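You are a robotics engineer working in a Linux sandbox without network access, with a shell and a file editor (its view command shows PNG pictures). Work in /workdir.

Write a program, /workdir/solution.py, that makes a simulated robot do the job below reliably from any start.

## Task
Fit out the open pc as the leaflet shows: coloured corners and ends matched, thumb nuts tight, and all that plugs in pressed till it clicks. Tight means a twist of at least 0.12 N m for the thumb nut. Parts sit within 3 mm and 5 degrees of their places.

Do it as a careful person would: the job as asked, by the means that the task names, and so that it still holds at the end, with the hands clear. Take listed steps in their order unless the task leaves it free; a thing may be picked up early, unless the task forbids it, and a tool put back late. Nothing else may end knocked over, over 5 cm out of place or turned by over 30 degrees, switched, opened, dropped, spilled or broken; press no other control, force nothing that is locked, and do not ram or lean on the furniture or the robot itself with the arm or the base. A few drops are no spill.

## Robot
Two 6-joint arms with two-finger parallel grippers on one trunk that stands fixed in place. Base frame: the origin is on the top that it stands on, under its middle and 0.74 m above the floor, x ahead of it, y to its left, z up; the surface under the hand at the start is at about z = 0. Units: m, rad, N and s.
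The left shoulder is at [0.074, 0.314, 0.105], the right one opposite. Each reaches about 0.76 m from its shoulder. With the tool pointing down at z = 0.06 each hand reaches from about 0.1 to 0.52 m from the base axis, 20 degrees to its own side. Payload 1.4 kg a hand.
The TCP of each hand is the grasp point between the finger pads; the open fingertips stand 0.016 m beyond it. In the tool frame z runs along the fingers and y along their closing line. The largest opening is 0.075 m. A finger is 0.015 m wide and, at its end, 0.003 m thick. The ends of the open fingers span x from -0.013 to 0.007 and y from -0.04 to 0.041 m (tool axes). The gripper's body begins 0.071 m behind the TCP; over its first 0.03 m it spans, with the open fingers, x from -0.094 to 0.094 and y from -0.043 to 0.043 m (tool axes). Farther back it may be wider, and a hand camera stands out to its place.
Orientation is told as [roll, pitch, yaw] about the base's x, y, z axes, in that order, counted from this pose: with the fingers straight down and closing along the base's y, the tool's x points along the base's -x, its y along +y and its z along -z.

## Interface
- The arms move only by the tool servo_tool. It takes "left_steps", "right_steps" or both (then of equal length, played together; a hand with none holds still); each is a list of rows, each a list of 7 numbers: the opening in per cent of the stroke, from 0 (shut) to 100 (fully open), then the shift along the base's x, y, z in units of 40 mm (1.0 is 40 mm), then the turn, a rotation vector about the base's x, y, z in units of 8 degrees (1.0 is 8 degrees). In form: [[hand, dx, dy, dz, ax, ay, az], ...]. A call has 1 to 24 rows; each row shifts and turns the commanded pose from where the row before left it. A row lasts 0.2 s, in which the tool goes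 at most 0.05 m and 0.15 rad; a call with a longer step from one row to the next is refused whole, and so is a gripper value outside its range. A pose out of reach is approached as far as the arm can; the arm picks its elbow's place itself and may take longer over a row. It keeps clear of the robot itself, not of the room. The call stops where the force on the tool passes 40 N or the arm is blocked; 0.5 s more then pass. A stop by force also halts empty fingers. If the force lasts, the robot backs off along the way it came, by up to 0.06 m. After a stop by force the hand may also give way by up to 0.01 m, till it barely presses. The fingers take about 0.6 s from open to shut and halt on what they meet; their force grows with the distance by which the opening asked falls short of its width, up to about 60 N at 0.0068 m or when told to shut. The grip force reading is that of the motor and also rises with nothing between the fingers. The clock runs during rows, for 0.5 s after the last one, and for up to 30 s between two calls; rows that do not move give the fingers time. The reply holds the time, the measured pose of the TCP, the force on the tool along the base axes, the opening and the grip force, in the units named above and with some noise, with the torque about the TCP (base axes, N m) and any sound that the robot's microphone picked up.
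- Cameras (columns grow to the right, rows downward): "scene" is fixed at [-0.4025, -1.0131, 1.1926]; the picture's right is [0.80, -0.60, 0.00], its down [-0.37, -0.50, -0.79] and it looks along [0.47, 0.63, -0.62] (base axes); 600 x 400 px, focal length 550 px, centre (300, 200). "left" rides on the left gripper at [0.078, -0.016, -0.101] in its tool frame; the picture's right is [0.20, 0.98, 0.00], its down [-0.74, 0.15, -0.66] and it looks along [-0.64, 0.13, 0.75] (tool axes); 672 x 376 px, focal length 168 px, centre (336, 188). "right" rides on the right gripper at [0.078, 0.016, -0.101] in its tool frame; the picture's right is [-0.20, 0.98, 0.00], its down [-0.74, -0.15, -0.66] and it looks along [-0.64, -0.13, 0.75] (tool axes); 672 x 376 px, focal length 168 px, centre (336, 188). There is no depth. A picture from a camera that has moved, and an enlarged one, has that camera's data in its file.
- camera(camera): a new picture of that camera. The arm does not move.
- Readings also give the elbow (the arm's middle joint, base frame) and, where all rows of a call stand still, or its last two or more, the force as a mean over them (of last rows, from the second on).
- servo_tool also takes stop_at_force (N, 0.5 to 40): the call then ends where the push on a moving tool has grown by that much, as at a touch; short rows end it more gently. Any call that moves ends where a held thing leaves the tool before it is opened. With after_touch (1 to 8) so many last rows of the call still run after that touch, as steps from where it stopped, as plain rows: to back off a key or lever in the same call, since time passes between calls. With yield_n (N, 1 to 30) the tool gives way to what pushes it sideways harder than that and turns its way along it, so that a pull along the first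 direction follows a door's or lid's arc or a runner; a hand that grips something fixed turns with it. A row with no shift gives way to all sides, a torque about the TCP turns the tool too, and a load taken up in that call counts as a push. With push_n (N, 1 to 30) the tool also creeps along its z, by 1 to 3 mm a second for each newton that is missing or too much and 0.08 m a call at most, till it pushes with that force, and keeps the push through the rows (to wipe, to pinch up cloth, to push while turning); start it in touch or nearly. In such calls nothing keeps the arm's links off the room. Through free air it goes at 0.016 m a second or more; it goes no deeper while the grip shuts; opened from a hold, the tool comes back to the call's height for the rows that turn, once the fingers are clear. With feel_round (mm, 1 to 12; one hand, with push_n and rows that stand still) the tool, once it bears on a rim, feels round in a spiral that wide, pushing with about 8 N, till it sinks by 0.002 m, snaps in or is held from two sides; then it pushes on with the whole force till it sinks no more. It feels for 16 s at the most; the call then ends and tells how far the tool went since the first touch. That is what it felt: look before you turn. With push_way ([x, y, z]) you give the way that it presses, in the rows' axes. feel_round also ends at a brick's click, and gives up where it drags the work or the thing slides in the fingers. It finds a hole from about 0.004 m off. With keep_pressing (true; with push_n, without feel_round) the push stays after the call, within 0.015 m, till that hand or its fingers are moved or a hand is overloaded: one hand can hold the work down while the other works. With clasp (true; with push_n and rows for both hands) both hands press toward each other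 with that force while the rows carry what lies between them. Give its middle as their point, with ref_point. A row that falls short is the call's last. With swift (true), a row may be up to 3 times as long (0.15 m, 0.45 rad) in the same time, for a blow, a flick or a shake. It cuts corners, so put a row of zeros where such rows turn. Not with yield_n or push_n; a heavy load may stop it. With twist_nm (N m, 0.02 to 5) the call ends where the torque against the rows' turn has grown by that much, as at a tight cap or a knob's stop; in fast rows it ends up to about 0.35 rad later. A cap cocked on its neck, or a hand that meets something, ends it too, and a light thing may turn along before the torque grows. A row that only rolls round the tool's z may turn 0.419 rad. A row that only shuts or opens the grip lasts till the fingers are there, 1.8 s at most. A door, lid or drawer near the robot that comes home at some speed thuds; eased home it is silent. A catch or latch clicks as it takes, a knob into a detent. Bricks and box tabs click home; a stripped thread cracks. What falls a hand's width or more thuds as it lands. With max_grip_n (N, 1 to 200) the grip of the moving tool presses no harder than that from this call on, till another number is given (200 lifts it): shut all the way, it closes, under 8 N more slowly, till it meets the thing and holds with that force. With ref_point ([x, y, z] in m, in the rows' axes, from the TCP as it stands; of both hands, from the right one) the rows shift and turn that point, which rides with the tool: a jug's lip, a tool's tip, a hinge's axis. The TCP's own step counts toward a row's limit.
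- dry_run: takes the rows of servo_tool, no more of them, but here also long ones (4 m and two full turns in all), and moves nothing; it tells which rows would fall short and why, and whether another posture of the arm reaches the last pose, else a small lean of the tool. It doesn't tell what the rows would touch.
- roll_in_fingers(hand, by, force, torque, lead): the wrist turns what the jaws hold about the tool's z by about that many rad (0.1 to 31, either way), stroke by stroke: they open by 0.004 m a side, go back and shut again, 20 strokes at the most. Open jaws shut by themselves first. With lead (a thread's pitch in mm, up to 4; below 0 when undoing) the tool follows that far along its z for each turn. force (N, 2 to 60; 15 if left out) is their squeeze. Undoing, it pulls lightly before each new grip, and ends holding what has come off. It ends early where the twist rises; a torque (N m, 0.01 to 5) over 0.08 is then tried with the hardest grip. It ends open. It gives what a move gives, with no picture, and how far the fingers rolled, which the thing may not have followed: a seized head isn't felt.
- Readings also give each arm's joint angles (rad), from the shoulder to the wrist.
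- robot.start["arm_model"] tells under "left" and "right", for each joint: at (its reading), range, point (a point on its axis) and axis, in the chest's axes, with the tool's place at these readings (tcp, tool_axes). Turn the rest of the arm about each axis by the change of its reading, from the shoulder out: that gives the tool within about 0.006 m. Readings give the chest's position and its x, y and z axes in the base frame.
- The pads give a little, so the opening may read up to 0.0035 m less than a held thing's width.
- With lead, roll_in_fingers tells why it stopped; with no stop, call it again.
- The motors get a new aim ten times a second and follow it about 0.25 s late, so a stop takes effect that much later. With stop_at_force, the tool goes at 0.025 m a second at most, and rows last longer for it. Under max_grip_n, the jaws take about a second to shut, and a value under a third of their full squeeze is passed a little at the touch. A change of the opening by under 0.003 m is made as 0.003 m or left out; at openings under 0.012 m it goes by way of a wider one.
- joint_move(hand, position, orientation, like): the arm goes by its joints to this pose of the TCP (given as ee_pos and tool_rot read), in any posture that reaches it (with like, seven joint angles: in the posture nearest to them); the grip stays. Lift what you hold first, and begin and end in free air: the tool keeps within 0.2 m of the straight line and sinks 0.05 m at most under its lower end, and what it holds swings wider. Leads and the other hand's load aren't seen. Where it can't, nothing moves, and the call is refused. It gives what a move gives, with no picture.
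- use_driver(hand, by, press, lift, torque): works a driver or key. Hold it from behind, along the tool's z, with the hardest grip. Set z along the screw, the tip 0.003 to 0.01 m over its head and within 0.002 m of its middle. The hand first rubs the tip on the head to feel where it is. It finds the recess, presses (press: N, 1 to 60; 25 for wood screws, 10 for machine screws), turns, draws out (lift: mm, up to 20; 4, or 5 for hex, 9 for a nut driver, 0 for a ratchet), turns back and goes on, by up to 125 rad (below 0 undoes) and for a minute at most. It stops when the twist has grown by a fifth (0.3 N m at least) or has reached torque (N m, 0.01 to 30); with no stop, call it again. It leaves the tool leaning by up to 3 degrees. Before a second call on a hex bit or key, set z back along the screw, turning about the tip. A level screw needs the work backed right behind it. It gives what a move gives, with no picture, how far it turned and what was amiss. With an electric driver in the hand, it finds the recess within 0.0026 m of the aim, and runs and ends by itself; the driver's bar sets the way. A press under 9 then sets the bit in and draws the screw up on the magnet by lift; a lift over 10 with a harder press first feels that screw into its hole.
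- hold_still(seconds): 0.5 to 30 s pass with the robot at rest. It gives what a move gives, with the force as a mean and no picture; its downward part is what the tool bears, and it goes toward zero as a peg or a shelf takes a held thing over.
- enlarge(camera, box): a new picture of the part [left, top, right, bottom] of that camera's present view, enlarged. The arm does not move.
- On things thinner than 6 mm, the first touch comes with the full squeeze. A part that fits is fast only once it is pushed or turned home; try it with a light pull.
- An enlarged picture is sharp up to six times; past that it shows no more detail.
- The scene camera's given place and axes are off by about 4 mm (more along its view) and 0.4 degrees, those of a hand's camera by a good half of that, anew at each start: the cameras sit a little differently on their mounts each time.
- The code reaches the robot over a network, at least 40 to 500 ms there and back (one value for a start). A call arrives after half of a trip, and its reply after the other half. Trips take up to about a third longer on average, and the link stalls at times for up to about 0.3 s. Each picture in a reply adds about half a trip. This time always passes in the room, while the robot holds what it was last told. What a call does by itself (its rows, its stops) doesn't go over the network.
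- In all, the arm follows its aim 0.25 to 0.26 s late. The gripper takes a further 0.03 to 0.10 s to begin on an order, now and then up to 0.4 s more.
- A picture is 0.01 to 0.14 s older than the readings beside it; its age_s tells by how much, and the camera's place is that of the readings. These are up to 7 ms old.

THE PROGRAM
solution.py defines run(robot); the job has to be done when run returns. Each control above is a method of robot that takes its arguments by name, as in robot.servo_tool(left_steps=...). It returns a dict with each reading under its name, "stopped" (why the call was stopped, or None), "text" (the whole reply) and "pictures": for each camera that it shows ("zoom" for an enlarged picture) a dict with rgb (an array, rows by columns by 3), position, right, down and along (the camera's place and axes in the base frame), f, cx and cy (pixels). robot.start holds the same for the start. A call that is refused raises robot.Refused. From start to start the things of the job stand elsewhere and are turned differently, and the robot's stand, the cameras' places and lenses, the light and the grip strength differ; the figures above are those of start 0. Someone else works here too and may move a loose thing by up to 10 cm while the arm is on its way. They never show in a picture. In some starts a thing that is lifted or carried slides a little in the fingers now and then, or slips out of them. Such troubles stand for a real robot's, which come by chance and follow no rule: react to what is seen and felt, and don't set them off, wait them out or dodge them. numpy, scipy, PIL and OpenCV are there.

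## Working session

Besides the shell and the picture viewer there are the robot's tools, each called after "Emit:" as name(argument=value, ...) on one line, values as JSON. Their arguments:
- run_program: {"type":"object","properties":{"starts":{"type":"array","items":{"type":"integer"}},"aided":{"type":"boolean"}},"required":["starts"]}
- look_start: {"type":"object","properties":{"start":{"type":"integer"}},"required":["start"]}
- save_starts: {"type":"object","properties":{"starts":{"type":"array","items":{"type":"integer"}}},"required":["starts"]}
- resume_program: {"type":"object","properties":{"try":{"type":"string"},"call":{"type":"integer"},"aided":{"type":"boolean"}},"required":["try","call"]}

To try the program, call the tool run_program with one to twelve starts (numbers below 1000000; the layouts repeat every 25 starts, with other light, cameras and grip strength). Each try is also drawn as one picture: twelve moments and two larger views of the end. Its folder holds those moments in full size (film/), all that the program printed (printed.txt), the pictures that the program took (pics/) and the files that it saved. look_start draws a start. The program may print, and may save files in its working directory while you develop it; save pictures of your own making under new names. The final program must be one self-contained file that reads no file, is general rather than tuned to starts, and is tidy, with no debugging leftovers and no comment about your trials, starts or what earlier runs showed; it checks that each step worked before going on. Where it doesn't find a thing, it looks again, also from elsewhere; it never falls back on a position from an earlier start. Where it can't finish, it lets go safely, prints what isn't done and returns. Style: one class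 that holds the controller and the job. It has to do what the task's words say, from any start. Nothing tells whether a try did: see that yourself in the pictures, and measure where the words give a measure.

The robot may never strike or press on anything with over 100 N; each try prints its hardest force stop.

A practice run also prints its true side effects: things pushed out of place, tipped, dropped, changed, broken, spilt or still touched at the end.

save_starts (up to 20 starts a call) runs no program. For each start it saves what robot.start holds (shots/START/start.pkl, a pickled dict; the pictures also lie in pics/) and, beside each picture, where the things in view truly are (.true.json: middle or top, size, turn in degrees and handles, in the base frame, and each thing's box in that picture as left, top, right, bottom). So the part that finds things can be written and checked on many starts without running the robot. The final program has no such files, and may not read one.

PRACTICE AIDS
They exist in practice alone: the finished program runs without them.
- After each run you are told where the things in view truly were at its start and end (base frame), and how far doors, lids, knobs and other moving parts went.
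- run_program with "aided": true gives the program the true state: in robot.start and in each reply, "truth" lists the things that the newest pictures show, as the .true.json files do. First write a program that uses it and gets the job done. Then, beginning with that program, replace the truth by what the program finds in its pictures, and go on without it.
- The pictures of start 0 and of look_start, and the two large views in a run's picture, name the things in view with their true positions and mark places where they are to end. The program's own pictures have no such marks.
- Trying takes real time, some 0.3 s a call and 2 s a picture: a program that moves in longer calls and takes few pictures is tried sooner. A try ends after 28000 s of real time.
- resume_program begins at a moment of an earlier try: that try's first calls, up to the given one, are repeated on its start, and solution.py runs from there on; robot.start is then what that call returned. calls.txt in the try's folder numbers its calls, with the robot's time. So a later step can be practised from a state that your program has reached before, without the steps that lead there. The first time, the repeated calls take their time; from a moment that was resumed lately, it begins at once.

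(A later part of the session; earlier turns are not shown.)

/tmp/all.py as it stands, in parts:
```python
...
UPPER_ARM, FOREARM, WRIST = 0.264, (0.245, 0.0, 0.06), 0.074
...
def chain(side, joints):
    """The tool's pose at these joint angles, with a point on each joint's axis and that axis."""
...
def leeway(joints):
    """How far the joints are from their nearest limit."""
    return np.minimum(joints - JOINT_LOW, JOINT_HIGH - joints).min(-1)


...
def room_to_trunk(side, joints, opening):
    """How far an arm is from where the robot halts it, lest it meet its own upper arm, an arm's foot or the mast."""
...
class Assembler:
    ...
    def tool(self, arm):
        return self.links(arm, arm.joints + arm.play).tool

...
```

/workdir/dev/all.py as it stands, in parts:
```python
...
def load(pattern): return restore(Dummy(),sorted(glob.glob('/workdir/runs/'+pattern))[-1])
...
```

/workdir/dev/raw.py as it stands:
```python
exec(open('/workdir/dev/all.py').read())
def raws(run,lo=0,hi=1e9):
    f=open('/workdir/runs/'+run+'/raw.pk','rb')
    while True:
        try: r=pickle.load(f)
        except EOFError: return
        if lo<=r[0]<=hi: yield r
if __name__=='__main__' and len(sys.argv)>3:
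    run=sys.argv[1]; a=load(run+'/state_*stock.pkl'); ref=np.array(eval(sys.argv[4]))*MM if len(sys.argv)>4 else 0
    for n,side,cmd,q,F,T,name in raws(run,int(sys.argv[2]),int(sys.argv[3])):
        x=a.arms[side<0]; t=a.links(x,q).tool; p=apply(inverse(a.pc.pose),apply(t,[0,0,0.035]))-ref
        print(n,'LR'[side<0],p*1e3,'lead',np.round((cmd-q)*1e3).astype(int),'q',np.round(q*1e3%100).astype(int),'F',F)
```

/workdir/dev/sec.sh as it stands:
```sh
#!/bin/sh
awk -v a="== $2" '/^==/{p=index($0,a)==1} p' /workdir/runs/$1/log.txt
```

```bash
cd /workdir; for s in 26 31 34 39; do echo "--- $s"; grep -B4 -A3 "out of reach" runs/043_start$s/log.txt | cut -c1-200; ls runs/043_start$s | grep trouble | tr '\n' ' '; done
```

```text
--- 26
[580] plan thumb nut holds [1] ends [0.4 0.4] cost 5.5 right hand_over
[587]    register left found 0.47 [-0.5 -0.6 -1.2] [ 0.6 -0.1  3. ]
[587] load thumb nut views 2 found 0.54 width 10.0 [-0.1 -0.   0.7 -0.5 -0.3  0.8]
[589] anchored [-0.1  0.   0.1  0.3 -0.3 -0. ] F [-0.9 -0.1 -1.2]
Trying again: the left arm was held up (left hand out of reach, approached as far as the arm can).
[591] anchored [0. 0. 0. 0. 0. 0.] F [ 0.   0.2 -0.7]
[594] anchored [-0.1 -0.  -0.  -0.2  0.1 -0.1] F [ 0.   0.4 -0.5]
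[594] plan thumb nut holds [1] ends [0.5 0.4] cost 5.8 right hand_over
--
[879] inspect red cooler fan found 0.75 merit 0.49 [ 0.4 -0.  -0.5  0.3  2.7  9.1] at [ 507.4 -523.4    9.2] rivals 
[879] plan red cooler fan holds [0, 15] ends [7. 2.] cost 2.6 right insert
[888] inspect red cooler fan found 0.75 merit 0.51 [ 0.4 -0.1 -0.1  0.3  1.6  1.1] at [ 507.1 -525.     9.2] rivals 
[897] anchored [ 0.7  0.4 -0.2  1.  -3.3  0.4] F [-11.3   3.5  -2.8]
Trying again: the right arm was held up (right hand out of reach, approached as far as the arm can).
[899] anchored [-0.  -0.  -0.1 -0.1  0.5  0. ] F [-0.1 -1.3 -2.5]
[901] anchored [ 0.1  0.1 -0.1 -0.4 -0.3 -0.1] F [-9.7  3.8 -1.8]
[902] plan red cooler fan holds [0, 14] ends [7.2 2. ] cost 2.9 right insert
--
[1766]    register right found 0.46 [0.  0.1 0.2] [ 2.3 -2.4 -1.5]
[1766] load disk drive views 2 found 0.55 width 8.9 [-0.1 -0.2 -0.  -0.   0.   0.2]
[1794] touch [-0.2 -0.5 -0.1  0.5  0.7 14.1] F [-1.9  0.2  6.1] 
[1796] anchored [ 0.2  0.7 -0.2  4.2 -1.3  0.2] F [  1.1 -10.8   1.2]
Trying again: the left arm was held up (left hand out of reach, approached as far as the arm can).
[1798] anchored [ 0.1 -0.  -0.1  0.2  0.1  0.2] F [-0.3  1.1 -0.8]
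[1802] anchored [ 0.3 -0.8  0.6 -4.9 -0.5  3.3] F [ 0.3  0.2 -1.5]
[1802] plan disk drive holds [1] ends [10.4  0.5] cost 11.8 left insert
state_0180_trouble.pkl state_0589_trouble.pkl state_0897_trouble.pkl state_1796_trouble.pkl --- 31
[769]    register right found 0.36 [ 0.3 -0.   0.4] [-0.6  6.8  3.6]
[769] load thumb nut views 2 found 0.61 width 15.4 [-1.9 -1.  -0.8 -4.   0.9  6.6]
[769]   seen [ -1.5   0.7  -0.5   1.4   7.5 -10.1] height -9.9 peck [0.  1.3]
[774] anchored [-0.1 -0.  -0.1  0.3  0.3 -0.3] F [ 0.7 -0.8  1. ]
Trying again: the left arm was held up (left hand out of reach, approached as far as the arm can).
[776] anchored [0. 0. 0. 0. 0. 0.] F [ 1.4 -1.6 -0.7]
[779] anchored [-0.   0.  -0.   0.1 -0.  -0.1] F [-1.   1.8 -0.1]
[779] plan thumb nut holds [1] ends [0.5 1. ] cost 2.0 left insert
state_0774_trouble.pkl --- 34
[1831]    register left found 0.39 [-0.1 -0.3 -0.4] [ 0.1  0.4 -2.3]
[1832]    register right found 0.49 [ 0.   0.1 -0.2] [-0.6 -0.4  0.1]
[1832] load disk drive views 2 found 0.63 width 9.0 [ 0.2 -0.4  0.2 -0.1 -0.   0.7]
[1834] anchored [ 0.  -0.4  0.1 -1.4 -0.4  0.4] F [-0.7  1.3 -0.4]
Trying again: the left arm was held up (left hand out of reach, approached as far as the arm can).
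[1836] anchored [ 0.   0.   0.   0.2 -0.1 -0.1] F [ 0.1 -0.4 -0.3]
[1839] anchored [ 0.  -0.  -0.  -0.6 -0.1  0.4] F [-0.9  1.  -0.7]
[1839] plan disk drive holds [1] ends [1.3 2.8] cost 10.9 left hand_over
state_0480_trouble.pkl state_1834_trouble.pkl state_1842_trouble.pkl state_1877_trouble.pkl state_1894_trouble.pkl state_1908_trouble.pkl state_1922_trouble.pkl state_1937_trouble.pkl state_1953_trouble.pkl state_1968_trouble.pkl state_1983_trouble.pkl state_1997_trouble.pkl state_2011_trouble.pkl state_2027_trouble.pkl state_2068_trouble.pkl state_2082_trouble.pkl state_2098_trouble.pkl state_2114_trouble.pkl state_2169_trouble.pkl --- 39
[1076] plan memory module holds [1] ends [1.4 inf] cost 10.6 left hand_over
[1083]    register right found 0.30 [-0.2 -0.1  0.9] [ 8.2 -1.5  0.3]
[1083] load memory module views 2 found 0.52 width 6.2 [-0.1  1.5  0.2 -0.7 -0.5 -2.2]
[1085] anchored [-0.6 -0.1 -0.1  0.   1.4 -0.4] F [ 0.4  0.  -0.7]
Trying again: the right arm was held up (right hand out of reach, approached as far as the arm can).
[1087] anchored [ 0.3 -0.2  0.  -0.7 -1.   0.1] F [-0.7  0.2  0.2]
[1090] anchored [-0.1  0.   0.1  0.1  0.2 -0.3] F [0.1 0.7 0.4]
[1090] plan memory module holds [1] ends [1.3 inf] cost 10.5 left hand_over
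state_0637_trouble.pkl state_1041_trouble.pkl state_1069_trouble.pkl state_1085_trouble.pkl state_1111_trouble.pkl 
```

```bash
cd /workdir; cat > /tmp/t1.py <<'E'
exec(open('/workdir/dev/all.py').read())
np.set_printoptions(precision=3,suppress=True)
def rad(q): return 0.02+UPPER_ARM*np.sin(q[1])+0.245*np.cos(q[1]+q[2]-np.pi/2)+0.06*np.sin(q[1]+q[2]-np.pi/2)-WRIST*np.sin(q[1]+q[2]+q[3]-np.pi)
for s,n,k in ((26,589,0),(26,897,1),(26,1796,0),(31,774,0),(34,1834,0),(34,1842,0),(34,1842,1),(39,1085,1)):
    a=load('043_start%d/state_%04d_trouble.pkl'%(s,n))
    x=a.arms[k]
    q=x.joints
    print(s,n,x.name,'q',q,'tcp',chain(x.side,q).tool[:3,3],'leeway %.3f'%leeway(q),'trunk %.1f'%(room_to_trunk(x.side,q[None],x.opening)[0]*1e3),'rad %.3f'%rad(q),'att',a.attempt[1], 'trim',x.trim)
E
python3 /tmp/t1.py; sh dev/sec.sh 043_start34 9.1 | cut -c1-220 | head -50
```

```text
26 589 left q [ 0.061 -1.086  2.009  1.258  0.443 -1.777] tcp [0.153 0.162 0.326] leeway 0.143 trunk 140.2 rad 0.006 att [ 1.155 -0.623  2.362  0.573  1.886  0.029] trim [0. 0. 0. 0. 0. 0.]
26 897 right q [-0.338  0.99   0.63   1.34   1.576 -1.943] tcp [ 0.562 -0.521  0.065] leeway 0.116 trunk 168.5 rad 0.502 att [-0.335  0.977  0.633  1.457  1.574 -1.941] trim [-0.005  0.004 -0.004  0.1   -0.002 -0.005]
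26 1796 left q [ 1.4    1.043  0.764  1.094  2.311 -1.913] tcp [ 0.295 -0.223  0.079] leeway 0.146 trunk 22.2 rad 0.518 att [ 1.409  1.062  0.616  1.221  2.324 -1.901] trim [-0.008  0.057 -0.029 -0.013 -0.061  0.004]
31 774 left q [ 0.912  0.953  0.829  1.524  2.194 -1.482] tcp [0.442 0.022 0.085] leeway 0.012 trunk 139.7 rad 0.475 att [ 0.969  0.999  0.872  1.466  2.449 -1.35 ] trim [ 0.005  0.1   -0.1    0.1    0.015  0.029]
34 1834 left q [0.615 0.639 1.186 1.516 1.377 0.569] tcp [0.312 0.054 0.093] leeway 0.020 trunk 119.3 rad 0.415 att [0.682 0.456 1.345 1.34  1.536 0.636] trim [-0.001 -0.007 -0.017  0.022 -0.008  0.   ]
34 1842 left q [ 0.281  0.065  1.545  1.422  1.028 -0.686] tcp [0.308 0.164 0.186] leeway 0.114 trunk 90.2 rad 0.292 att [ 0.587  0.131  1.757  0.606  0.8   -1.215] trim [0. 0. 0. 0. 0. 0.]
34 1842 right q [-0.701 -0.466  1.715  1.442  1.568 -0.003] tcp [ 0.198 -0.416  0.24 ] leeway 0.094 trunk 50.3 rad 0.147 att [ 0.587  0.131  1.757  0.606  0.8   -1.215] trim [0. 0. 0. 0. 0. 0.]
39 1085 right q [ 1.155 -1.035  1.841  0.806  1.525  0.456] tcp [ 0.102 -0.138  0.403] leeway 0.501 trunk 148.7 rad 0.002 att [ 0.588 -0.48   2.762 -0.468  0.7    0.028] trim [0. 0. 0. 0. 0. 0.]
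== 9.1 disk drive
[1739] plan disk drive holds [24, 0] ends [0.6 2.8] cost 0.9 left insert
[1747] inspect disk drive found 0.67 merit 0.44 [-0.1 -0.2  0.  -0.8 -0.9 -0.3] at [357.3 467.7   7.7] rivals 0.31
[1757] load disk drive views 1 found 0.56 width 9.0 [-0.2  0.3  0.1 -0.5 -0.1 -0.1]
[1757] plan disk drive holds [1] ends [0.6 2.8] cost 0.6 left insert
[1764]    register left found 0.42 [ 0.3  0.3 -0.2] [-0.9  1.9 -0.8]
[1765]    register right found 0.47 [-0.1 -0.1 -0.4] [-0.2 -0.2 -0.2]
[1765] load disk drive views 2 found 0.66 width 9.0 [ 0.2  0.   0.   0.1 -0.1  0. ]
[1767]    register left found 0.41 [ 0.4  0.2 -0.2] [-1.1  1.2 -1.1]
[1768]    register right found 0.47 [-0.1 -0.1 -0.4] [-0.3 -0.3 -0.2]
[1768] load disk drive views 2 found 0.65 width 9.0 [-0.   0.  -0.2  0.   0.  -0.2]
[1791] touch [-0.3 -0.3  0.   0.9 -0.7 14.7] F [ 0.  -0.6 12.9] 
[1798] stirred [-0.4  0.9 -0.  -1.8  0.3  6.4] F [ 2.  -0.6 18.3] 
[1799]    register left found 0.43 [ 0.1  0.3 -0.4] [-2.2  0.8  0.1]
[1800]    register right found 0.52 [ 0.   0.1 -0.2] [-0.7 -0.4  0.4]
[1800] load disk drive views 2 found 0.60 width 9.0 [ -0.6 -11.3   0.8  -0.2  -0.5  -1.3]
[1800]   seen [ -0.1 -10.2  -0.8   8.1  -0.2   9.8] height 18.7 peck [0. 0.]
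[1824] touch [-0.   1.2  0.  -5.3  0.3 11.7] F [-1.6 -0.2 12.8] 
[1826] stirred [-0.5  1.1 -0.3 -7.9  0.7  9.2] F [ 1.4 -0.2 15.7] 
[1827]    register left found 0.41 [ 0.  -0.1 -0.4] [-2.4  0.7 -0.4]
[1828]    register right found 0.47 [-0.   0.1 -0.2] [-0.7 -0.5  0.3]
[1828] load disk drive views 2 found 0.63 width 9.0 [-0.1 -8.7  0.3 -0.7 -0.2 -0.4]
[1828]   seen [-0.4 -8.  -0.5  0.6  0.4  9.6] height 16.6 peck [0. 0.]
[1831]    register left found 0.39 [-0.1 -0.3 -0.4] [ 0.1  0.4 -2.3]
[1832]    register right found 0.49 [ 0.   0.1 -0.2] [-0.6 -0.4  0.1]
[1832] load disk drive views 2 found 0.63 width 9.0 [ 0.2 -0.4  0.2 -0.1 -0.   0.7]
[1834] anchored [ 0.  -0.4  0.1 -1.4 -0.4  0.4] F [-0.7  1.3 -0.4]
Trying again: the left arm was held up (left hand out of reach, approached as far as the arm can).
[1836] anchored [ 0.   0.   0.   0.2 -0.1 -0.1] F [ 0.1 -0.4 -0.3]
[1839] anchored [ 0.  -0.  -0.  -0.6 -0.1  0.4] F [-0.9  1.  -0.7]
[1839] plan disk drive holds [1] ends [1.3 2.8] cost 10.9 left hand_over
[1841] STOPPED stopped in row 19 (left hand): the arm was blocked; the commanded pose is now the measured one
[1842] HEARD thud
[1842] anchored [-0.1  0.1  0.6 -0.4  0.1 -0.4] F [-4.6  0.8 -3.9]
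Trying again: the left arm was held up (stopped in row 19 (left hand): the arm was blocked; the commanded pose is now the measured one).
[1844] anchored [0. 0. 0. 0. 0. 0.] F [ 0.  -0.7 -0.2]
[1846] anchored [-0.   0.   0.1  0.   0.   0.1] F [-1.   0.2 -0.1]
[1846] plan disk drive holds [1] ends [1.5 3.1] cost 10.7 left hand_over
[1859]    register right found 0.39 [-0.  -0.2 -0.4] [1.6 0.1 0.7]
[1859] load disk drive views 2 found 0.40 width 9.1 [ 0.2  9.6  2.5 21.   0.9  2. ]
[1859] plan disk drive holds [1] ends [1.6 3.2] cost 11.0 left hand_over
[1869]    register right found 0.51 [ 0.  -0.6  0.7] [ 0.3 -1.9 -0. ]
[1869] load disk drive views 2 found 0.58 width 9.1 [ 1.9 22.5 -3.3  7.9  1.3 12.2]
[1869] plan disk drive holds [1] ends [1.5 3. ] cost 3.7 left insert
[1877]    register left found 0.08 [ 0.  -0.1  0.1] [0.7 0.6 0.8]
[1877]    register left found 0.06 [-0.   0.1 -0.2] [ 0.6 -1.3 -0.5]
Trying again: the seat of the disk drive could not be made out.
[1879] anchored [0. 0. 0. 0. 0. 0.] F [ 0.1 -1.  -0.4]
[1884] anchored [ 0.1 -0.1 -0.1 -0.7  0.   0.1] F [ 1.3 -0.1  0. ]
Trying again: the PC was not found.
```

```bash
cd /workdir; python3 dev/sh.py 043_start34 1768 1800 1828 1832 1859 1877 >/dev/null; python3 dev/raw.py 043_start34 1768 1846 "[0,0,0]" | cut -c1-170; cat dev/sh.py
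```

```text
1769 L [ -51.4 -121.    61.8] lead [  1   6 -12   7  -8   0] q [86 59 70  9 36 37] F [ 1.3 -0.5 -1. ]
1770 L [ -51.1 -120.9   61.1] lead [ 0  4 -9  6 -7  0] q [85 59 72  6 36 37] F [-0.6  0.1 -0.2]
1771 L [ -51.5 -120.1   59.4] lead [ -1   3 -13   8  -6   0] q [84 59 79  2 36 37] F [-0.7 -1.  -0.9]
1772 L [ -51.1 -119.8   59.6] lead [ -1   0 -12   7  -5   0] q [83 60 77  4 36 37] F [-1.8  0.8 -2.1]
1773 L [ -50.8 -119.9   58.8] lead [ -3  -2 -17  12  -4   0] q [82 59 81 99 36 37] F [-0.1  0.8  0. ]
1774 L [ -50.4 -119.9   60.6] lead [ -4  -5 -13  10  -4   0] q [82 59 74  5 36 37] F [-0.5  0.8 -2.6]
1775 L [ -49.5 -119.4   60.6] lead [ -3  -7 -12  11  -3  -3] q [79 59 74  4 36 39] F [ 1.5 -0.7 -1.3]
1776 L [ -49.8 -118.4   58.5] lead [ -1  -3 -14   8  -2  -4] q [77 56 87 94 36 39] F [ 2.1 -1.9 -0.8]
1777 L [ -49.3 -118.9   56.5] lead [  1  -1 -13   7  -2  -4] q [78 56 94 84 36 37] F [ 0.5 -1.5 -1.3]
1778 L [ -49.3 -119.3   53.2] lead [  2   1 -18  13  -1  -5] q [79 56  7 71 36 37] F [ 0.8 -0.7 -0.3]
1779 L [ -49.6 -120.1   52.7] lead [  2   2 -10   6   0  -2] q [81 57  7 69 36 34] F [ 0.1  0.1 -0.6]
1780 L [ -49.5 -120.2   52.2] lead [ 4  6 -7  5  1  0] q [81 56 11 64 36 34] F [ 1.3 -1.2  1.5]
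1781 L [ -49.9 -120.2   51.9] lead [  5  15 -10   8   1   2] q [82 50 20 57 36 34] F [1.2 0.2 2.7]
1782 L [ -50.1 -120.4   51.4] lead [  3  22 -11   9  -5   1] q [86 50 21 55 43 37] F [0.3 0.  2.8]
1783 L [ -50.1 -120.4   51.4] lead [  1  27  -7   6 -10   1] q [86 52 18 59 43 37] F [-0.7  0.7  2.9]
1784 L [ -49.5 -119.9   51.2] lead [  2  31  -3   3 -13   1] q [83 55 16 60 41 37] F [-1.1  0.6  3.5]
1785 L [ -49.4 -120.    51. ] lead [  0  36   0   1 -17   1] q [83 54 17 58 41 37] F [-0.2  0.1  6.9]
1786 L [ -49.2 -119.8   51.3] lead [  2  36  11  -7 -16   1] q [80 58 12 63 36 37] F [-0.1 -0.8  7.6]
1787 L [ -49.2 -120.1   51.2] lead [  1  38  17 -11 -16   1] q [80 58 13 62 36 37] F [ 0.  -0.1  8.6]
1788 L [ -49.4 -120.    51. ] lead [  1  44  18 -12 -15   1] q [81 54 19 57 36 37] F [-0.5  1.4  9.5]
1789 L [ -49.4 -119.8   50.5] lead [  2  53  13  -7 -15   1] q [80 49 27 49 36 37] F [-0.8  0.3 10. ]
1790 L [ -50.  -120.4   50.8] lead [  0  57  18 -11 -14   1] q [82 53 21 56 36 37] F [-1.7  0.9 11.5]
1791 L [ -49.9 -120.2   50.7] lead [  1  64  19 -11 -14   1] q [82 52 22 55 36 37] F [ 0.  -0.6 12.9]
1792 L [ -44.3 -119.6   50. ] lead [-1 28  6  6 -5  1] q [83 46 30 33 57 35] F [0.  0.4 6.6]
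1793 L [ -44.3 -120.1   49.9] lead [ -1  71  20  -7 -22  -2] q [77 63  7 52 45 32] F [-2.7  2.  12.5]
1794 L [ -44.4 -119.8   49.8] lead [ -1  71  29 -12 -23   0] q [73 71 99 61 38 28] F [-1.4  1.4 13.7]
1795 L [ -46.1 -119.7   48.5] lead [ -1  73  30 -14 -19   1] q [73 70  6 58 33 28] F [-1.1  0.3 14.4]
1796 L [ -49.9 -119.5   45.5] lead [ -1  73  26 -19  -5   1] q [73 70 21 54 22 30] F [-2.   0.6 13.8]
1797 L [ -52.2 -119.3   42.6] lead [ -1  69  31 -35   9   3] q [76 71 31 50 20 30] F [ 0.5 -0.1 15.7]
1798 L [ -52.3 -119.5   42.4] lead [  1  73  38 -50  20   7] q [77 64 41 40 22 30] F [ 2.  -0.6 18.3]
1801 L [ -53.1 -119.9   43.8] lead [ 0  8 -6  3  4  0] q [77 56 47 37 18 30] F [ 2.2 -0.7  2.5]
1802 L [ -53.8 -118.6   48.6] lead [  0  -6 -29  22  -4   0] q [75 54 33 58 17 30] F [ 0.6 -0.4 -1.9]
1803 L [ -54.4 -118.3   60.7] lead [ -1   9 -31  26 -11  -1] q [27  3 99 78 24 88] F [-1.8  0.9 -2. ]
1804 L [ -54.7 -119.2   60.7] lead [  0  12 -30  26  -8  -3] q [24 13 87 87 15 90] F [-2.2  1.1 -1.3]
1805 L [ -55.2 -118.7   59. ] lead [  0  12 -31  26  -6  -1] q [25 18 87 89 15 86] F [-1.5  0.4 -3. ]
1806 L [ -54.3 -119.2   57.6] lead [  1  11 -24  22  -5   0] q [24 18 92 80 15 86] F [ 1.1 -1.1 -1.2]
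1807 L [ -54.9 -118.8   55.4] lead [ -1  10 -19  18  -7   1] q [27 19 99 76 19 86] F [ 0.7  0.4 -0.4]
1808 L [ -55.  -118.6   53.7] lead [  0   8 -12  11  -8   3] q [26 20  6 70 19 86] F [ 2.1 -1.4  1.1]
1809 L [ -55.1 -118.7   53.3] lead [  1  14 -10   8  -9   2] q [27 13 16 61 19 88] F [ 0.8 -2.3  2.8]
1810 L [ -54.9 -118.4   53. ] lead [  2  21 -11   7  -9   2] q [25 10 22 56 19 88] F [0.3 0.2 2.5]
1811 L [ -54.9 -118.9   52.9] lead [  3  27 -11   6  -9   2] q [26  9 23 54 18 88] F [ 1.6 -1.8  4.7]
1812 L [ -55.2 -119.    52.9] lead [ 3 31 -7  2 -9  2] q [26 12 20 57 17 88] F [ 1.2 -0.6  5.1]
1813 L [ -55.4 -119.1   52.7] lead [ 3 37 -7  0 -8  2] q [27 11 22 55 17 88] F [-0.2  0.8  5.7]
1814 L [ -55.1 -119.4   52.5] lead [ 3 42 -4 -2 -8  2] q [27 11 22 54 17 88] F [0.8 0.3 6.9]
1815 L [ -55.6 -120.1   52.2] lead [ 1 44  2 -7 -8  2] q [29 15 18 56 17 88] F [-1.8  0.7  6.1]
1816 L [ -55.1 -120.1   52.1] lead [  2  48   6 -10  -7   2] q [28 14 20 54 17 88] F [ 0.8 -0.9  8.4]
1817 L [ -55.1 -119.9   51.8] lead [  2  52  10 -12  -7   2] q [28 13 22 52 17 88] F [ 0.3 -0.2  9.8]
1818 L [ -55.3 -119.9   51.6] lead [  2  60   8 -10  -6   4] q [28  9 29 46 17 86] F [ 1.4 -0.9 11.5]
1819 L [ -56.  -119.6   50.8] lead [  2  65   7 -11  -4   5] q [28 11 30 47 15 86] F [-1.1  1.1 11.1]
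1820 L [ -56.5 -119.3   50. ] lead [  2  70   6 -13  -1   6] q [28 13 32 47 14 86] F [-1.9  0.7 12.2]
1821 L [ -57.4 -119.5   48.9] lead [  2  74   3 -16   6   7] q [27 13 37 45 10 86] F [ 0.3 -0.2 12.6]
1822 L [ -57.3 -119.4   48.6] lead [  2  73  12 -29  11   8] q [27 20 29 51 10 86] F [-1.6  0.9 13.3]
1823 L [ -58.8 -119.1   47. ] lead [  2  74  10 -38  19   6] q [27 18 39 47  8 90] F [ 0.4 -0.1 13.4]
1824 L [ -59.8 -118.7   45.6] lead [  2  71  12 -53  29   8] q [27 21 43 47  5 86] F [-1.6 -0.2 12.8]
1825 L [ -62.4 -118.2   44.6] lead [ -1  31 -10 -27  31   7] q [28 11 64 35  0 78] F [-0.1 -0.6  6.3]
1826 L [ -63.  -118.8   43.3] lead [  3  66  21 -65  44  19] q [ 30   5  77  23 100  81] F [ 1.4 -0.2 15.7]
1829 L [ -64.4 -118.7   44.9] lead [  0  10 -10   4   4   2] q [30 95 87 20 96 79] F [ 1.9 -1.4  3.6]
1830 L [ -65.4 -117.5   52.5] lead [ -1  -6 -27  25  -6   1] q [28 93 61 53 95 79] F [-0.9  0.3 -1.9]
1835 R [ -87.1 -216.4  146.5] lead [ 0  1 -4  4  0 -2] q [35 27  2  1 70  4] F [0.3 0.  1.2]
1837 R [-159.  -595.   204.5] lead [ 2  2 -8  6  5  9] q [98 33 21 37 65 91] F [ 0.4  1.7 -3.8]
1838 L [ -61.9 -117.8   55.4] lead [ 0 -2  0  4 -2  0] q [15 41 87 11 79 69] F [-1.1 -0.7 -1.1]
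1840 R [-159.4 -594.8  205.7] lead [ 2  1 -2  0  4  3] q [98 34 15 42 67 97] F [-0.4  0.6 -2.5]
1843 R [-159.4 -594.9  205.8] lead [0 0 0 0 0 0] q [99 34 15 42 68 97] F [ 0.2 -0.3 -1.4]
1845 L [-63.5 -22.7 153.4] lead [-1  1 -4  5 -2  0] q [82 64 49 17 30 12] F [-0.2  0.3 -1.2]
import sys,glob,cv2,numpy as np
run=sorted(glob.glob('/workdir/runs/'+sys.argv[1]))[-1]; fs=sorted(glob.glob(run+'/v*.jpg'))
if len(sys.argv)>2:
    sel=[]
    for a in sys.argv[2:]:
        if '-' in a: lo,hi=map(int,a.split('-')); sel+=[f for f in fs if lo<=int(f.split('/v')[-1][:4])<=hi]
        elif a.isdigit(): sel+=[f for f in fs if int(f.split('/v')[-1][:4])==int(a)]
        else: sel+=[f for f in fs if a in f.split('/')[-1]]
    fs=sel
ims=[cv2.imread(f) for f in fs[:12]]; c=1 if len(ims)==1 else 2 if len(ims)<=6 else 3
while len(ims)%c: ims.append(0*ims[0])
im=np.vstack([np.hstack(ims[i:i+c]) for i in range(0,len(ims),c)])
if c==3: im=cv2.resize(im,None,fx=.75,fy=.75,interpolation=cv2.INTER_AREA)
cv2.imwrite('/tmp/b.png',im); print(len(fs))
```

View /tmp/b.png

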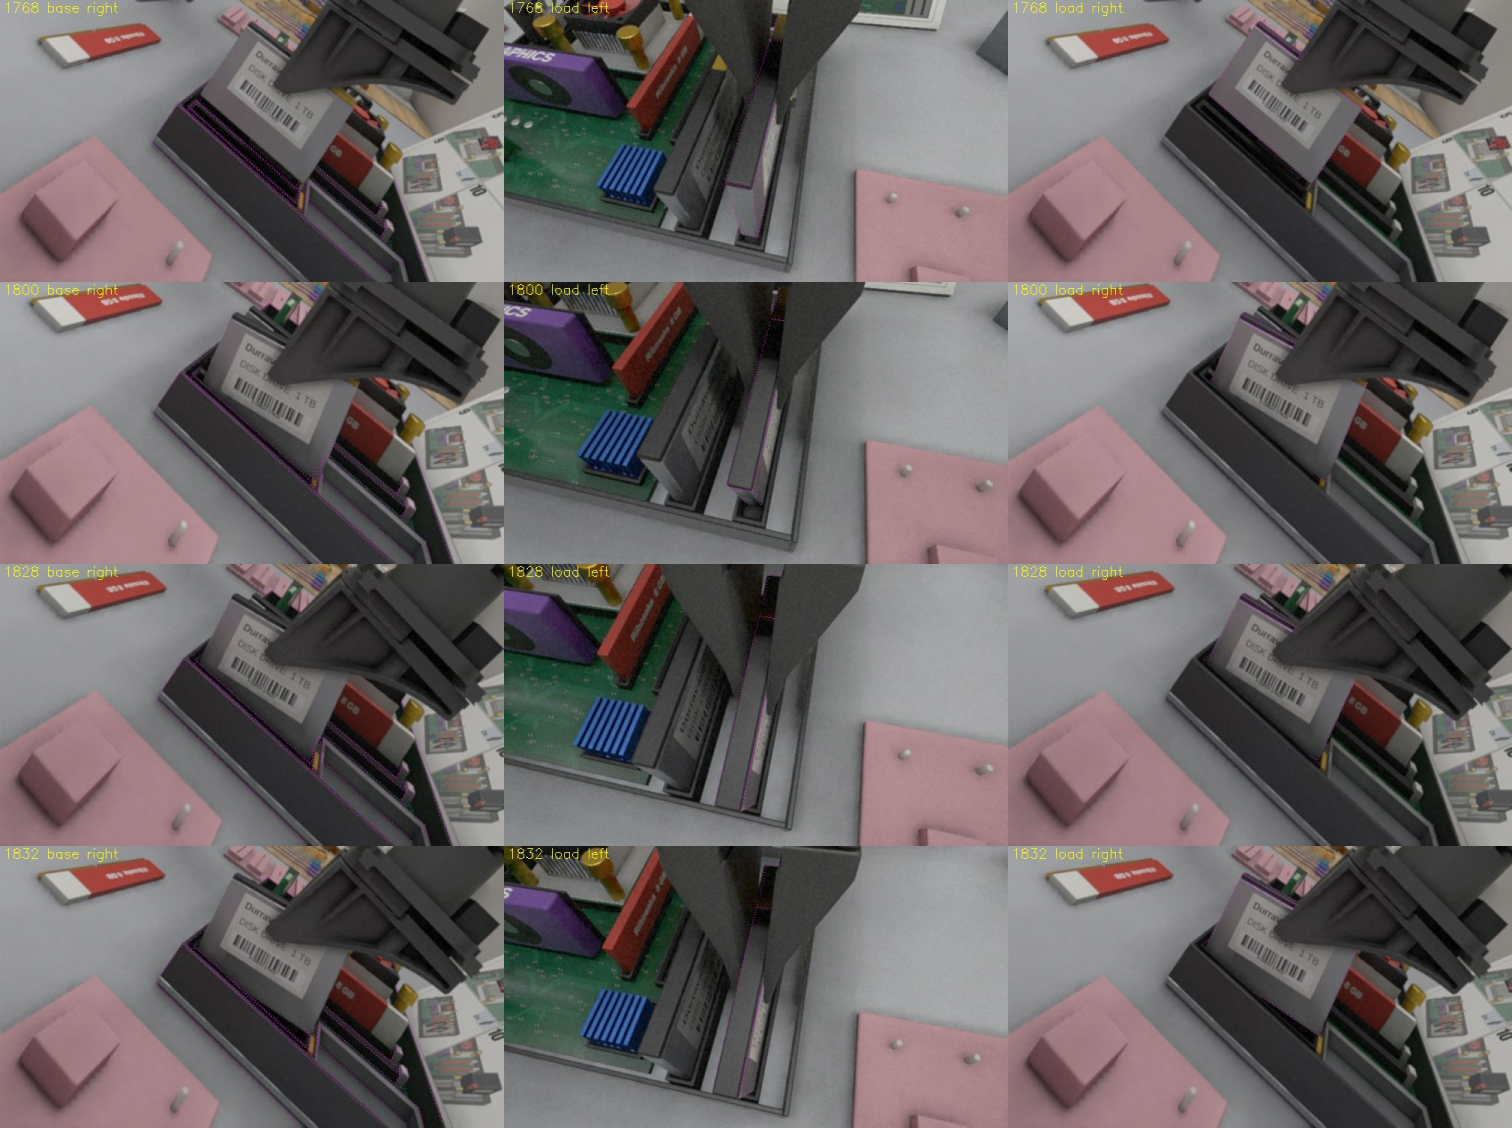

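```bash
cd /workdir; sed -n 1,233p src/c_models.py | cut -c1-170
```

```text
SIGNS = list(itertools.product((1, -1), (1, -1)))
FIRM = 35.5    # N, a little under the force at which the arms stop by themselves
SOCKET = (50.1, 44.6)
STUDS = [(SOCKET[0] + 37.5 * i, SOCKET[1] + 37.5 * j) for i, j in SIGNS]


def span(middle, half):
    return middle - half, middle + half


def pc_shape():
    """The case and its board, in mm: x away from the robot, y to the left."""
    x, y = SOCKET
    solids = walls("black", (-110, 110), (-143, 143), (0, 33.8), 2.5)
    solids += box("metal", (-107.5, 107.5), (-140.5, 140.5), (0, 6))
    solids += box("green", (-103.3, 103.3), (-57.5, 137), (10.4, 12))
    solids += box("blue", (-27, -19.4), (22, 115.4), (12, 20))
    solids += box("white", (-79.2, -71.5), (78.3, 111.3), (12, 20))
    solids += box("ochre", span(x, 17.1), span(y, 17.1), (12, 19))
    solids += prism("yellow", [(33.3, 77.7), (17, 77.7), (17, 61.4)], (12, 12.2))
    for i, j in SIGNS:
        solids += box("black", (x + 19.3 * i, x + 22.3 * i), (y + 13.2 * j, y + 22.3 * j), (12, 21.8))
        solids += box("black", (x + 13.2 * i, x + 22.3 * i), (y + 19.3 * j, y + 22.3 * j), (12, 21.8))
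    for x, y in [(5.1 + 11 * k, 99.7) for k in range(9)] + [(-56.1, 73.7 + 12 * k) for k in range(4)]:
        solids += rod("metal", x, y, [(12, 3.05), (18.7, 3.05)], 12)
    for x, y in STUDS:
        solids += rod("ochre", x, y, [(12, 4.15), (26.8, 4.15)], 12)
        solids += rod("metal", x, y, [(26.8, 2.55), (38.5, 2.55), (40.3, 1.3)], 12)
    for y in (-20.8, -46.7):
        solids += box("black", (-48, 92.1), span(y, 4.3), (12, 20))
        solids += box("white", (92.1, 98.1), span(y, 4.3), (12, 23.6))
    for y in (-82.7, -118.7):
        solids += walls("black", (-104.1, 1.4), span(y, 8), (6, 28), 1.6)
        solids += box("yellow", (1.4, 4.2), span(y, 8), (6, 28))
        solids += box("black", (-102.5, -49), span(y, 6.4), (6, 11)) + box("black", (-4, -0.2), span(y, 6.4), (6, 11))
    solids += walls("metal", (11, 103.6), (-129.2, -72.1), (6, 20), 1.7)
    solids += walls("black", (18.6, 81.6), (111.7, 133.9), (12, 28), 1.7)
    solids += walls("black", (-96.7, -59.7), (-52.4, -15.4), (12, 18.2), 1.7)
    return body(solids)


def rack_shape():
    """The slotted foam holder."""
    solids = box("pink", (-135, 135), (-80, 80), (0, 8))
    for x in (-118, -74, -28, 28):
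        solids += box("pink", span(x, 14.5), (-74.5, 74.5), (8, 17))
    for x in (71, 117):
        solids += walls("pink", span(x, 11.5), (-57, 57), (8, 28), 4)
    return body(solids)


def mat_shape():
    """The pegged foam holder."""
    solids = box("pink", (-100, 100), (-50, 50), (0, 8)) + box("pink", (-68, -42), (-34, -8), (8, 20))
    solids += walls("pink", (16.4, 84.2), (-39.4, -12.6), (8, 20), 4)
    for x in (-78, -34, 10, 54):
        solids += rod("white", x, 30.4, [(8, 2), (18.5, 2)], 8)
    return body(solids)


def leaflet_shape():
    """A leaflet leaning back, from the middle of its foot."""
    return body([hull("paper", [(x + k, y, z) for x, z in ((0, 0), (157, 271)) for y in (-211, 211) for k in (0, 2)])])


# The parts, each turned as it sits in the PC, with its origin under the middle of what plugs in.

def processor_shape():
    return body(box("green", (-18.8, 18.8), (-18.8, 18.8), (0, 2)) + box("metal", (-17.4, 17.4), (-17.4, 17.4), (2, 4.7))
                + prism("yellow", [(-16.6, 16.6), (-3.4, 16.6), (-16.6, 3.4)], (4.7, 4.8)))


def large_sink_shape():
    solids = box("metal", (-17, 17), (-17, 17), (0, 2.7)) + box("metal", (-45, 45), (-45, 45), (2.7, 5.7))
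    for k in range(14):
        solids += box("metal", (-28, 28), span(-27 + 54 * k / 13, 1), (5.7, 27.6))
    for i, j in SIGNS:
        solids += rod("any", 37.5 * i, 37.5 * j, [(5.7, 3.6), (5.8, 3.6)])
        solids += rod("black", 22.5 * i, 22.5 * j, [(27.6, 2), (32, 2), (34.8, 0.7)], 12)
    return body(solids)


def nut_shape():
    return body(rod("yellow", 0, 0, [(0, 5.4), (26.1, 5.4)], 24) + rod("yellow", 0, 0, [(26.1, 8.35), (38, 8.15)], 24))


def cooler_fan_shape():
    solids = box("black", (-28, 28), (-28, 28), (0, 15))
    solids += rod("any", 0, 0, [(-0.05, 26), (15.05, 26)], 32) + rod("red", 0, 0, [(-0.1, 11), (15.1, 11)], 24)
    for i, j in SIGNS:
        solids += rod("any", 22.5 * i, 22.5 * j, [(-0.05, 2.5), (15.05, 2.5)], 12)
    return body(solids)


def case_fan_shape():
    return body(box("black", (-28, 28), (-7.5, 7.5), (0, 56)) + rod("any", 0, 28, [(-7.55, 26), (7.55, 26)], 32, Y)
                + rod("white", 0, 28, [(-7.6, 11), (7.6, 11)], 24, Y))


def small_sink_shape():
    solids = box("blue", (-15, 15), (-15, 15), (0, 3))
    for k in range(7):
        solids += box("blue", (-15, 15), span(-13.8 + 4.6 * k, 1.2), (3, 20))
    return body(solids)


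def memory_shape():
    return body(box("red", (-66, 44.2), (-3.3, 3.3), (6.1, 35.5)) + box("white", (44.2, 66), (-3.5, 3.5), (6.1, 35.5))
                + box("yellow", (-65.7, 65.7), (-0.8, 0.8), (0, 6.1)))


def graphics_shape():
    solids = box("black", (-0.8, 0.8), (-66, 66.5), (6.7, 61)) + box("yellow", (-0.8, 0.8), (-42.7, 42.7), (0, 6.7))
    solids += box("purple", (-13.4, -0.8), (-61.3, 48.1), (7.5, 60.2)) + box("metal", (-14.8, 3.3), (66.5, 67.7), (6.7, 64.7))
    solids += rod("black", -11.4, 33.5, [(-13.5, 22.1), (-13.4, 22.1)], 24, X)
    return body(solids + rod("metal", -11.4, 33.5, [(-13.6, 8.2), (-13.5, 8.2)], 16, X))


def network_shape():
    solids = box("green", (-0.8, 0.8), (-34.9, 40.3), (6.7, 52.8)) + box("yellow", (-0.8, 0.8), (-12.3, 12.3), (0, 6.7))
    solids += box("green", (-9.2, -0.8), (-26.8, 13.7), (8.7, 52.1)) + box("metal", (-14.8, 3.3), (40.3, 41.5), (6.7, 56.7))
    return body(solids + box("metal", (-12.4, -0.8), (18.3, 40.3), (7, 26.4)))


def drive_shape():
    solids = box("metal", (-49.9, 49.9), (-4.7, 4.7), (4.8, 70.6)) + box("black", (3, 43), (-2.8, 2.8), (0, 4.8))
    return body(solids + box("black", (-49.9, 26.1), (-4.7, 4.7), (70.6, 74.1))
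                + box("yellow", (26.1, 49.9), (-4.7, 4.7), (70.6, 74.1)))


def supply_shape():
    solids = box("slate", (-42.5, 42.5), (-25, 25), (0, 55)) + box("white", (-34, 34), (-25.1, 25.1), (18, 40))
    for k in range(-5, 6):
        solids += box("black", span(6.7 * k, 1.5), (-17, 17), (55, 55.1))
    return body(solids)


def site(x, y, z, axis, width, depth, cost=0):
    """A place to grip: its middle, the axis along which the jaws close, its width, and how far the tips go past it.

    A cost marks one that is only for want of a better."""
    return Record(point=np.array([x, y, z]) * MM, axis=axis, width=width * MM, depth=depth * MM, cost=cost)


def kind(name, shape, marks, seats=(), sites=(), entry=0, symmetry=1, doubles=(), heights=(0, 8), rests=(0,),
         stands=False, base=None, force=6, clicks=False, proud=0):
    """A kind of thing.

    marks are the paints by which it is spotted, doubles the quarter turns after which it looks much
    the same, heights those of what it may rest on and rests its leans about y there. It enters its
    seats in the PC, or on another part as its base, over entry mm, in any of symmetry turns, and is
    pressed with up to force N; a nut then stands proud mm over its seat. One that stands can be set down."""
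    turns = pose(spin(Z, np.arange(symmetry) * 2 * math.pi / symmetry))
    usual = spin(Y, np.array(rests) * DEG)
    return Record(name=name, shape=shape, marks=marks, seats=np.array(seats) * MM, entry=entry * MM, turns=turns,
                  skin=skin(shape.solids, 5 * MM), grips=grips_of(shape, sites, turns), doubles=doubles, heights=heights,
                  rests=usual, usual=usual, leans=int(any(rests)), stands=stands, base=base,
                  force=force, clicks=clicks, proud=proud * MM, slant=(12 if proud else 4) * DEG, round=symmetry > 4)


def tumbled(kind):
    """The same kind of thing after a fall: it may lie on any side, and in the PC as well."""
    sides = np.r_[kind.rests, spin(Y, np.array([0, 90, -90, 180]) * DEG), spin(X, np.array([90, -90]) * DEG)]
    return kind if kind.leans > 1 else Record(**{**vars(kind), "rests": sides, "leans": 2, "heights": (0, 0, 8, 12, 20, 30)})


@functools.lru_cache(1)
def part_kinds():
    """The parts in the leaflet's order."""
    return [
        kind("processor", processor_shape(), ["yellow"], [(*SOCKET, 19)],
             [site(0, 0, 0.8, axis, 37.6, depth) for axis in (X, Y) for depth in (2.5, 4.5)]
             + [site(x, y, 2.4, Z, 4.7, 4, 2) for x, y in ((11, 0), (-11, 0), (0, 11), (0, -11))],
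             entry=3, doubles=(1, 2, 3), heights=(20,), stands=True),
        kind("large heat sink", large_sink_shape(), ["metal"], [(*SOCKET, 24)],
             [site(0, 0, 18, axis, 56, 7) for axis in (X, Y)] + [site(0, 0, 1.3, axis, 34, 0.5, 6) for axis in (X, Y)]
             + [site(x, y, 4.2, Z, 3, 5, 4) for x, y in ((38, 0), (0, 38))]
             + [site(0, 16, 20, X, 56, 7, 1), site(16, 0, 20, Y, 56, 7, 1)],
             entry=14, symmetry=2, doubles=(1,), heights=(0,), stands=True),
        kind("thumb nut", nut_shape(), ["yellow"], [(*stud, 29.8) for stud in STUDS],
             [site(0, 0, 32, Y, 16.6, 4.5), site(0, 0, 8, Y, 10.8, 3.5), site(0, 0, 14, Y, 10.8, 3.5)],
             entry=10.5, symmetry=8, doubles=(2,), heights=(0, 0, 8), rests=(83.6,), force=2, proud=4.2),
        kind("red cooler fan", cooler_fan_shape(), ["red"], [(*SOCKET, 51.6)],
             [site(0, 0, 8, Y, 56, 4), site(-19, 0, 8, Y, 56, 4, 1), site(19, 0, 8, Y, 56, 4, 1), site(21, 21, 7.5, Z, 15, 6, 2)],
             entry=7, symmetry=4, stands=True, base="large heat sink", force=FIRM, clicks=True),
        kind("small heat sink", small_sink_shape(), ["blue"], [(-78.2, -33.9, 13)],
             [site(0, 0, 13, axis, 30, 5) for axis in (X, Y)] + [site(x, 0, 15, Y, 30, 4, 1) for x in (-9, 9)]
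             + [site(0, y, 15, X, 30, 4, 1) for y in (-9, 9)] + [site(0, 0, 10, Z, 20, 4, 2)],
             entry=5.2, symmetry=2, doubles=(1,), stands=True, force=FIRM, clicks=True),
        kind("case fan", case_fan_shape(), ["black"], [(50.1, 122.8, 12)],
             [site(0, 0, 44, X, 56, 8)] + [site(x, 0, 47, Y, 15, 9) for x in (0, 20)] + [site(20, 0, 14, Y, 15, 6)]
             + [site(0, 0, z, X, 56, 4, 0.5) for z in (10, 28, 46)] + [site(x, 0, 28, Z, 56, 4, 0.5) for x in (0, 18)],
             entry=16, symmetry=2, heights=(8,), force=12),
        kind("memory module", memory_shape(), ["red"], [(22.05, y, 13.5) for y in (-20.5, -46.4)],
             [site(x, 0, 26, Y, 6.6, 8) for x in (0, -20, 20, -48, 48)]
             + [site(x, 0, 17.75, Z, 35.5, 3, 1) for x in (0, -30, 30, -55, 55)],
             entry=6.5, doubles=(2,), heights=(11,), force=FIRM, clicks=True),
        kind("network card", network_shape(), ["green"], [(-75.35, 94.8, 13.5)],
             [site(-4.15, y, 39, X, 9.9, 8) for y in (0, -16)] + [site(-4.15, -12, 20, X, 9.9, 6, 1)]
             + [site(-2, 0, 26.25, Z, 52.5, 5), site(-2, 26, 29.55, Z, 45.9, 5), site(-2, -23, 29.55, Z, 45.9, 5)]
             + [site(-9, 40.9, 42, Y, 1.2, 4, 6)],
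             entry=6.5, doubles=(1, 2, 3), heights=(0, 10), rests=(0, -90, -90), force=FIRM, clicks=True),
        kind("graphics card", graphics_shape(), ["black", "purple", "yellow"], [(-23.2, 68.7, 13.5)],
             [site(-6.25, y, 46, X, 14.1, 9) for y in (0, -22, 22, -48)] + [site(-6.25, y, 20, X, 14.1, 7, 1) for y in (-40, 30)]
             + [site(-3, y, 30.25, Z, 60.5, 6) for y in (0, -32, 32)]
             + [site(-3, y, 33.55, Z, 53.9, 5) for y in (-54, 54)] + [site(-8, 67.1, z, Y, 1.2, 4, 6) for z in (20, 36, 52)],
             entry=6.5, doubles=(2,), heights=(0, 10), rests=(0, -90, -90), force=FIRM, clicks=True),
        kind("disk drive", drive_shape(), ["yellow"], [(-51.35, y, 6.2) for y in (-82.7, -118.7)],
             [site(x, 0, 58, Y, 9.4, 10) for x in (0, -16, 16, -32, 32)] + [site(x, 0, 24, Y, 9.4, 10) for x in (-30, 0, 30)]
             + [site(x, 0, 66, Y, 9.4, 6, 1) for x in (-42, 42)] + [site(x, 0, 39.45, Z, 69.3, 3.5, 3) for x in (-12, -36)],
             entry=22, doubles=(2,), heights=(8,), force=FIRM, clicks=True),
        kind("power supply", supply_shape(), ["slate", "black"], [(57.3, -100.65, 6)],
             [site(x, 0, 42, Y, 50, 9) for x in (0, -16, 16)] + [site(x, 0, 46, Y, 50, 8, 1) for x in (-32, 32)]
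             + [site(x, 0, 12, Y, 50, 8, 1) for x in (0, -25, 25)] + [site(x, 12, 27.5, Z, 55, 8, 1) for x in (0, -25, 25)],
             entry=14, symmetry=2, heights=(0,), stands=True, force=12),
    ]


def holder_kinds():
    return [kind(name, shape, ["pink"], doubles=(2,), heights=(0,))
            for name, shape in (("slotted holder", rack_shape()), ("pegged holder", mat_shape()))]


def homes_of(holder, part):
    """The poses, in a holder's axes, of the places that it has for such a part."""
    places = {("slotted holder", "memory module"): [(-117.5, 0, 11, -90), (-73.5, 0, 11, -90)],
              ("slotted holder", "disk drive"): [(117, 0, 8, -90), (70.5, 0, 8, -90)],
              ("slotted holder", "network card"): [(-28, 0, 10, 0)],
              ("slotted holder", "graphics card"): [(28, 0, 10, 0)],
              ("pegged holder", "processor"): [(-55.5, -22, 20, 90)],
              ("pegged holder", "case fan"): [(49.5, -26, 8, 0)]}.get((holder.kind.name, part.kind.name), [])
    return [pose(spin(Z, place[3] * DEG), np.array(place[:3]) * MM) for place in places]
```

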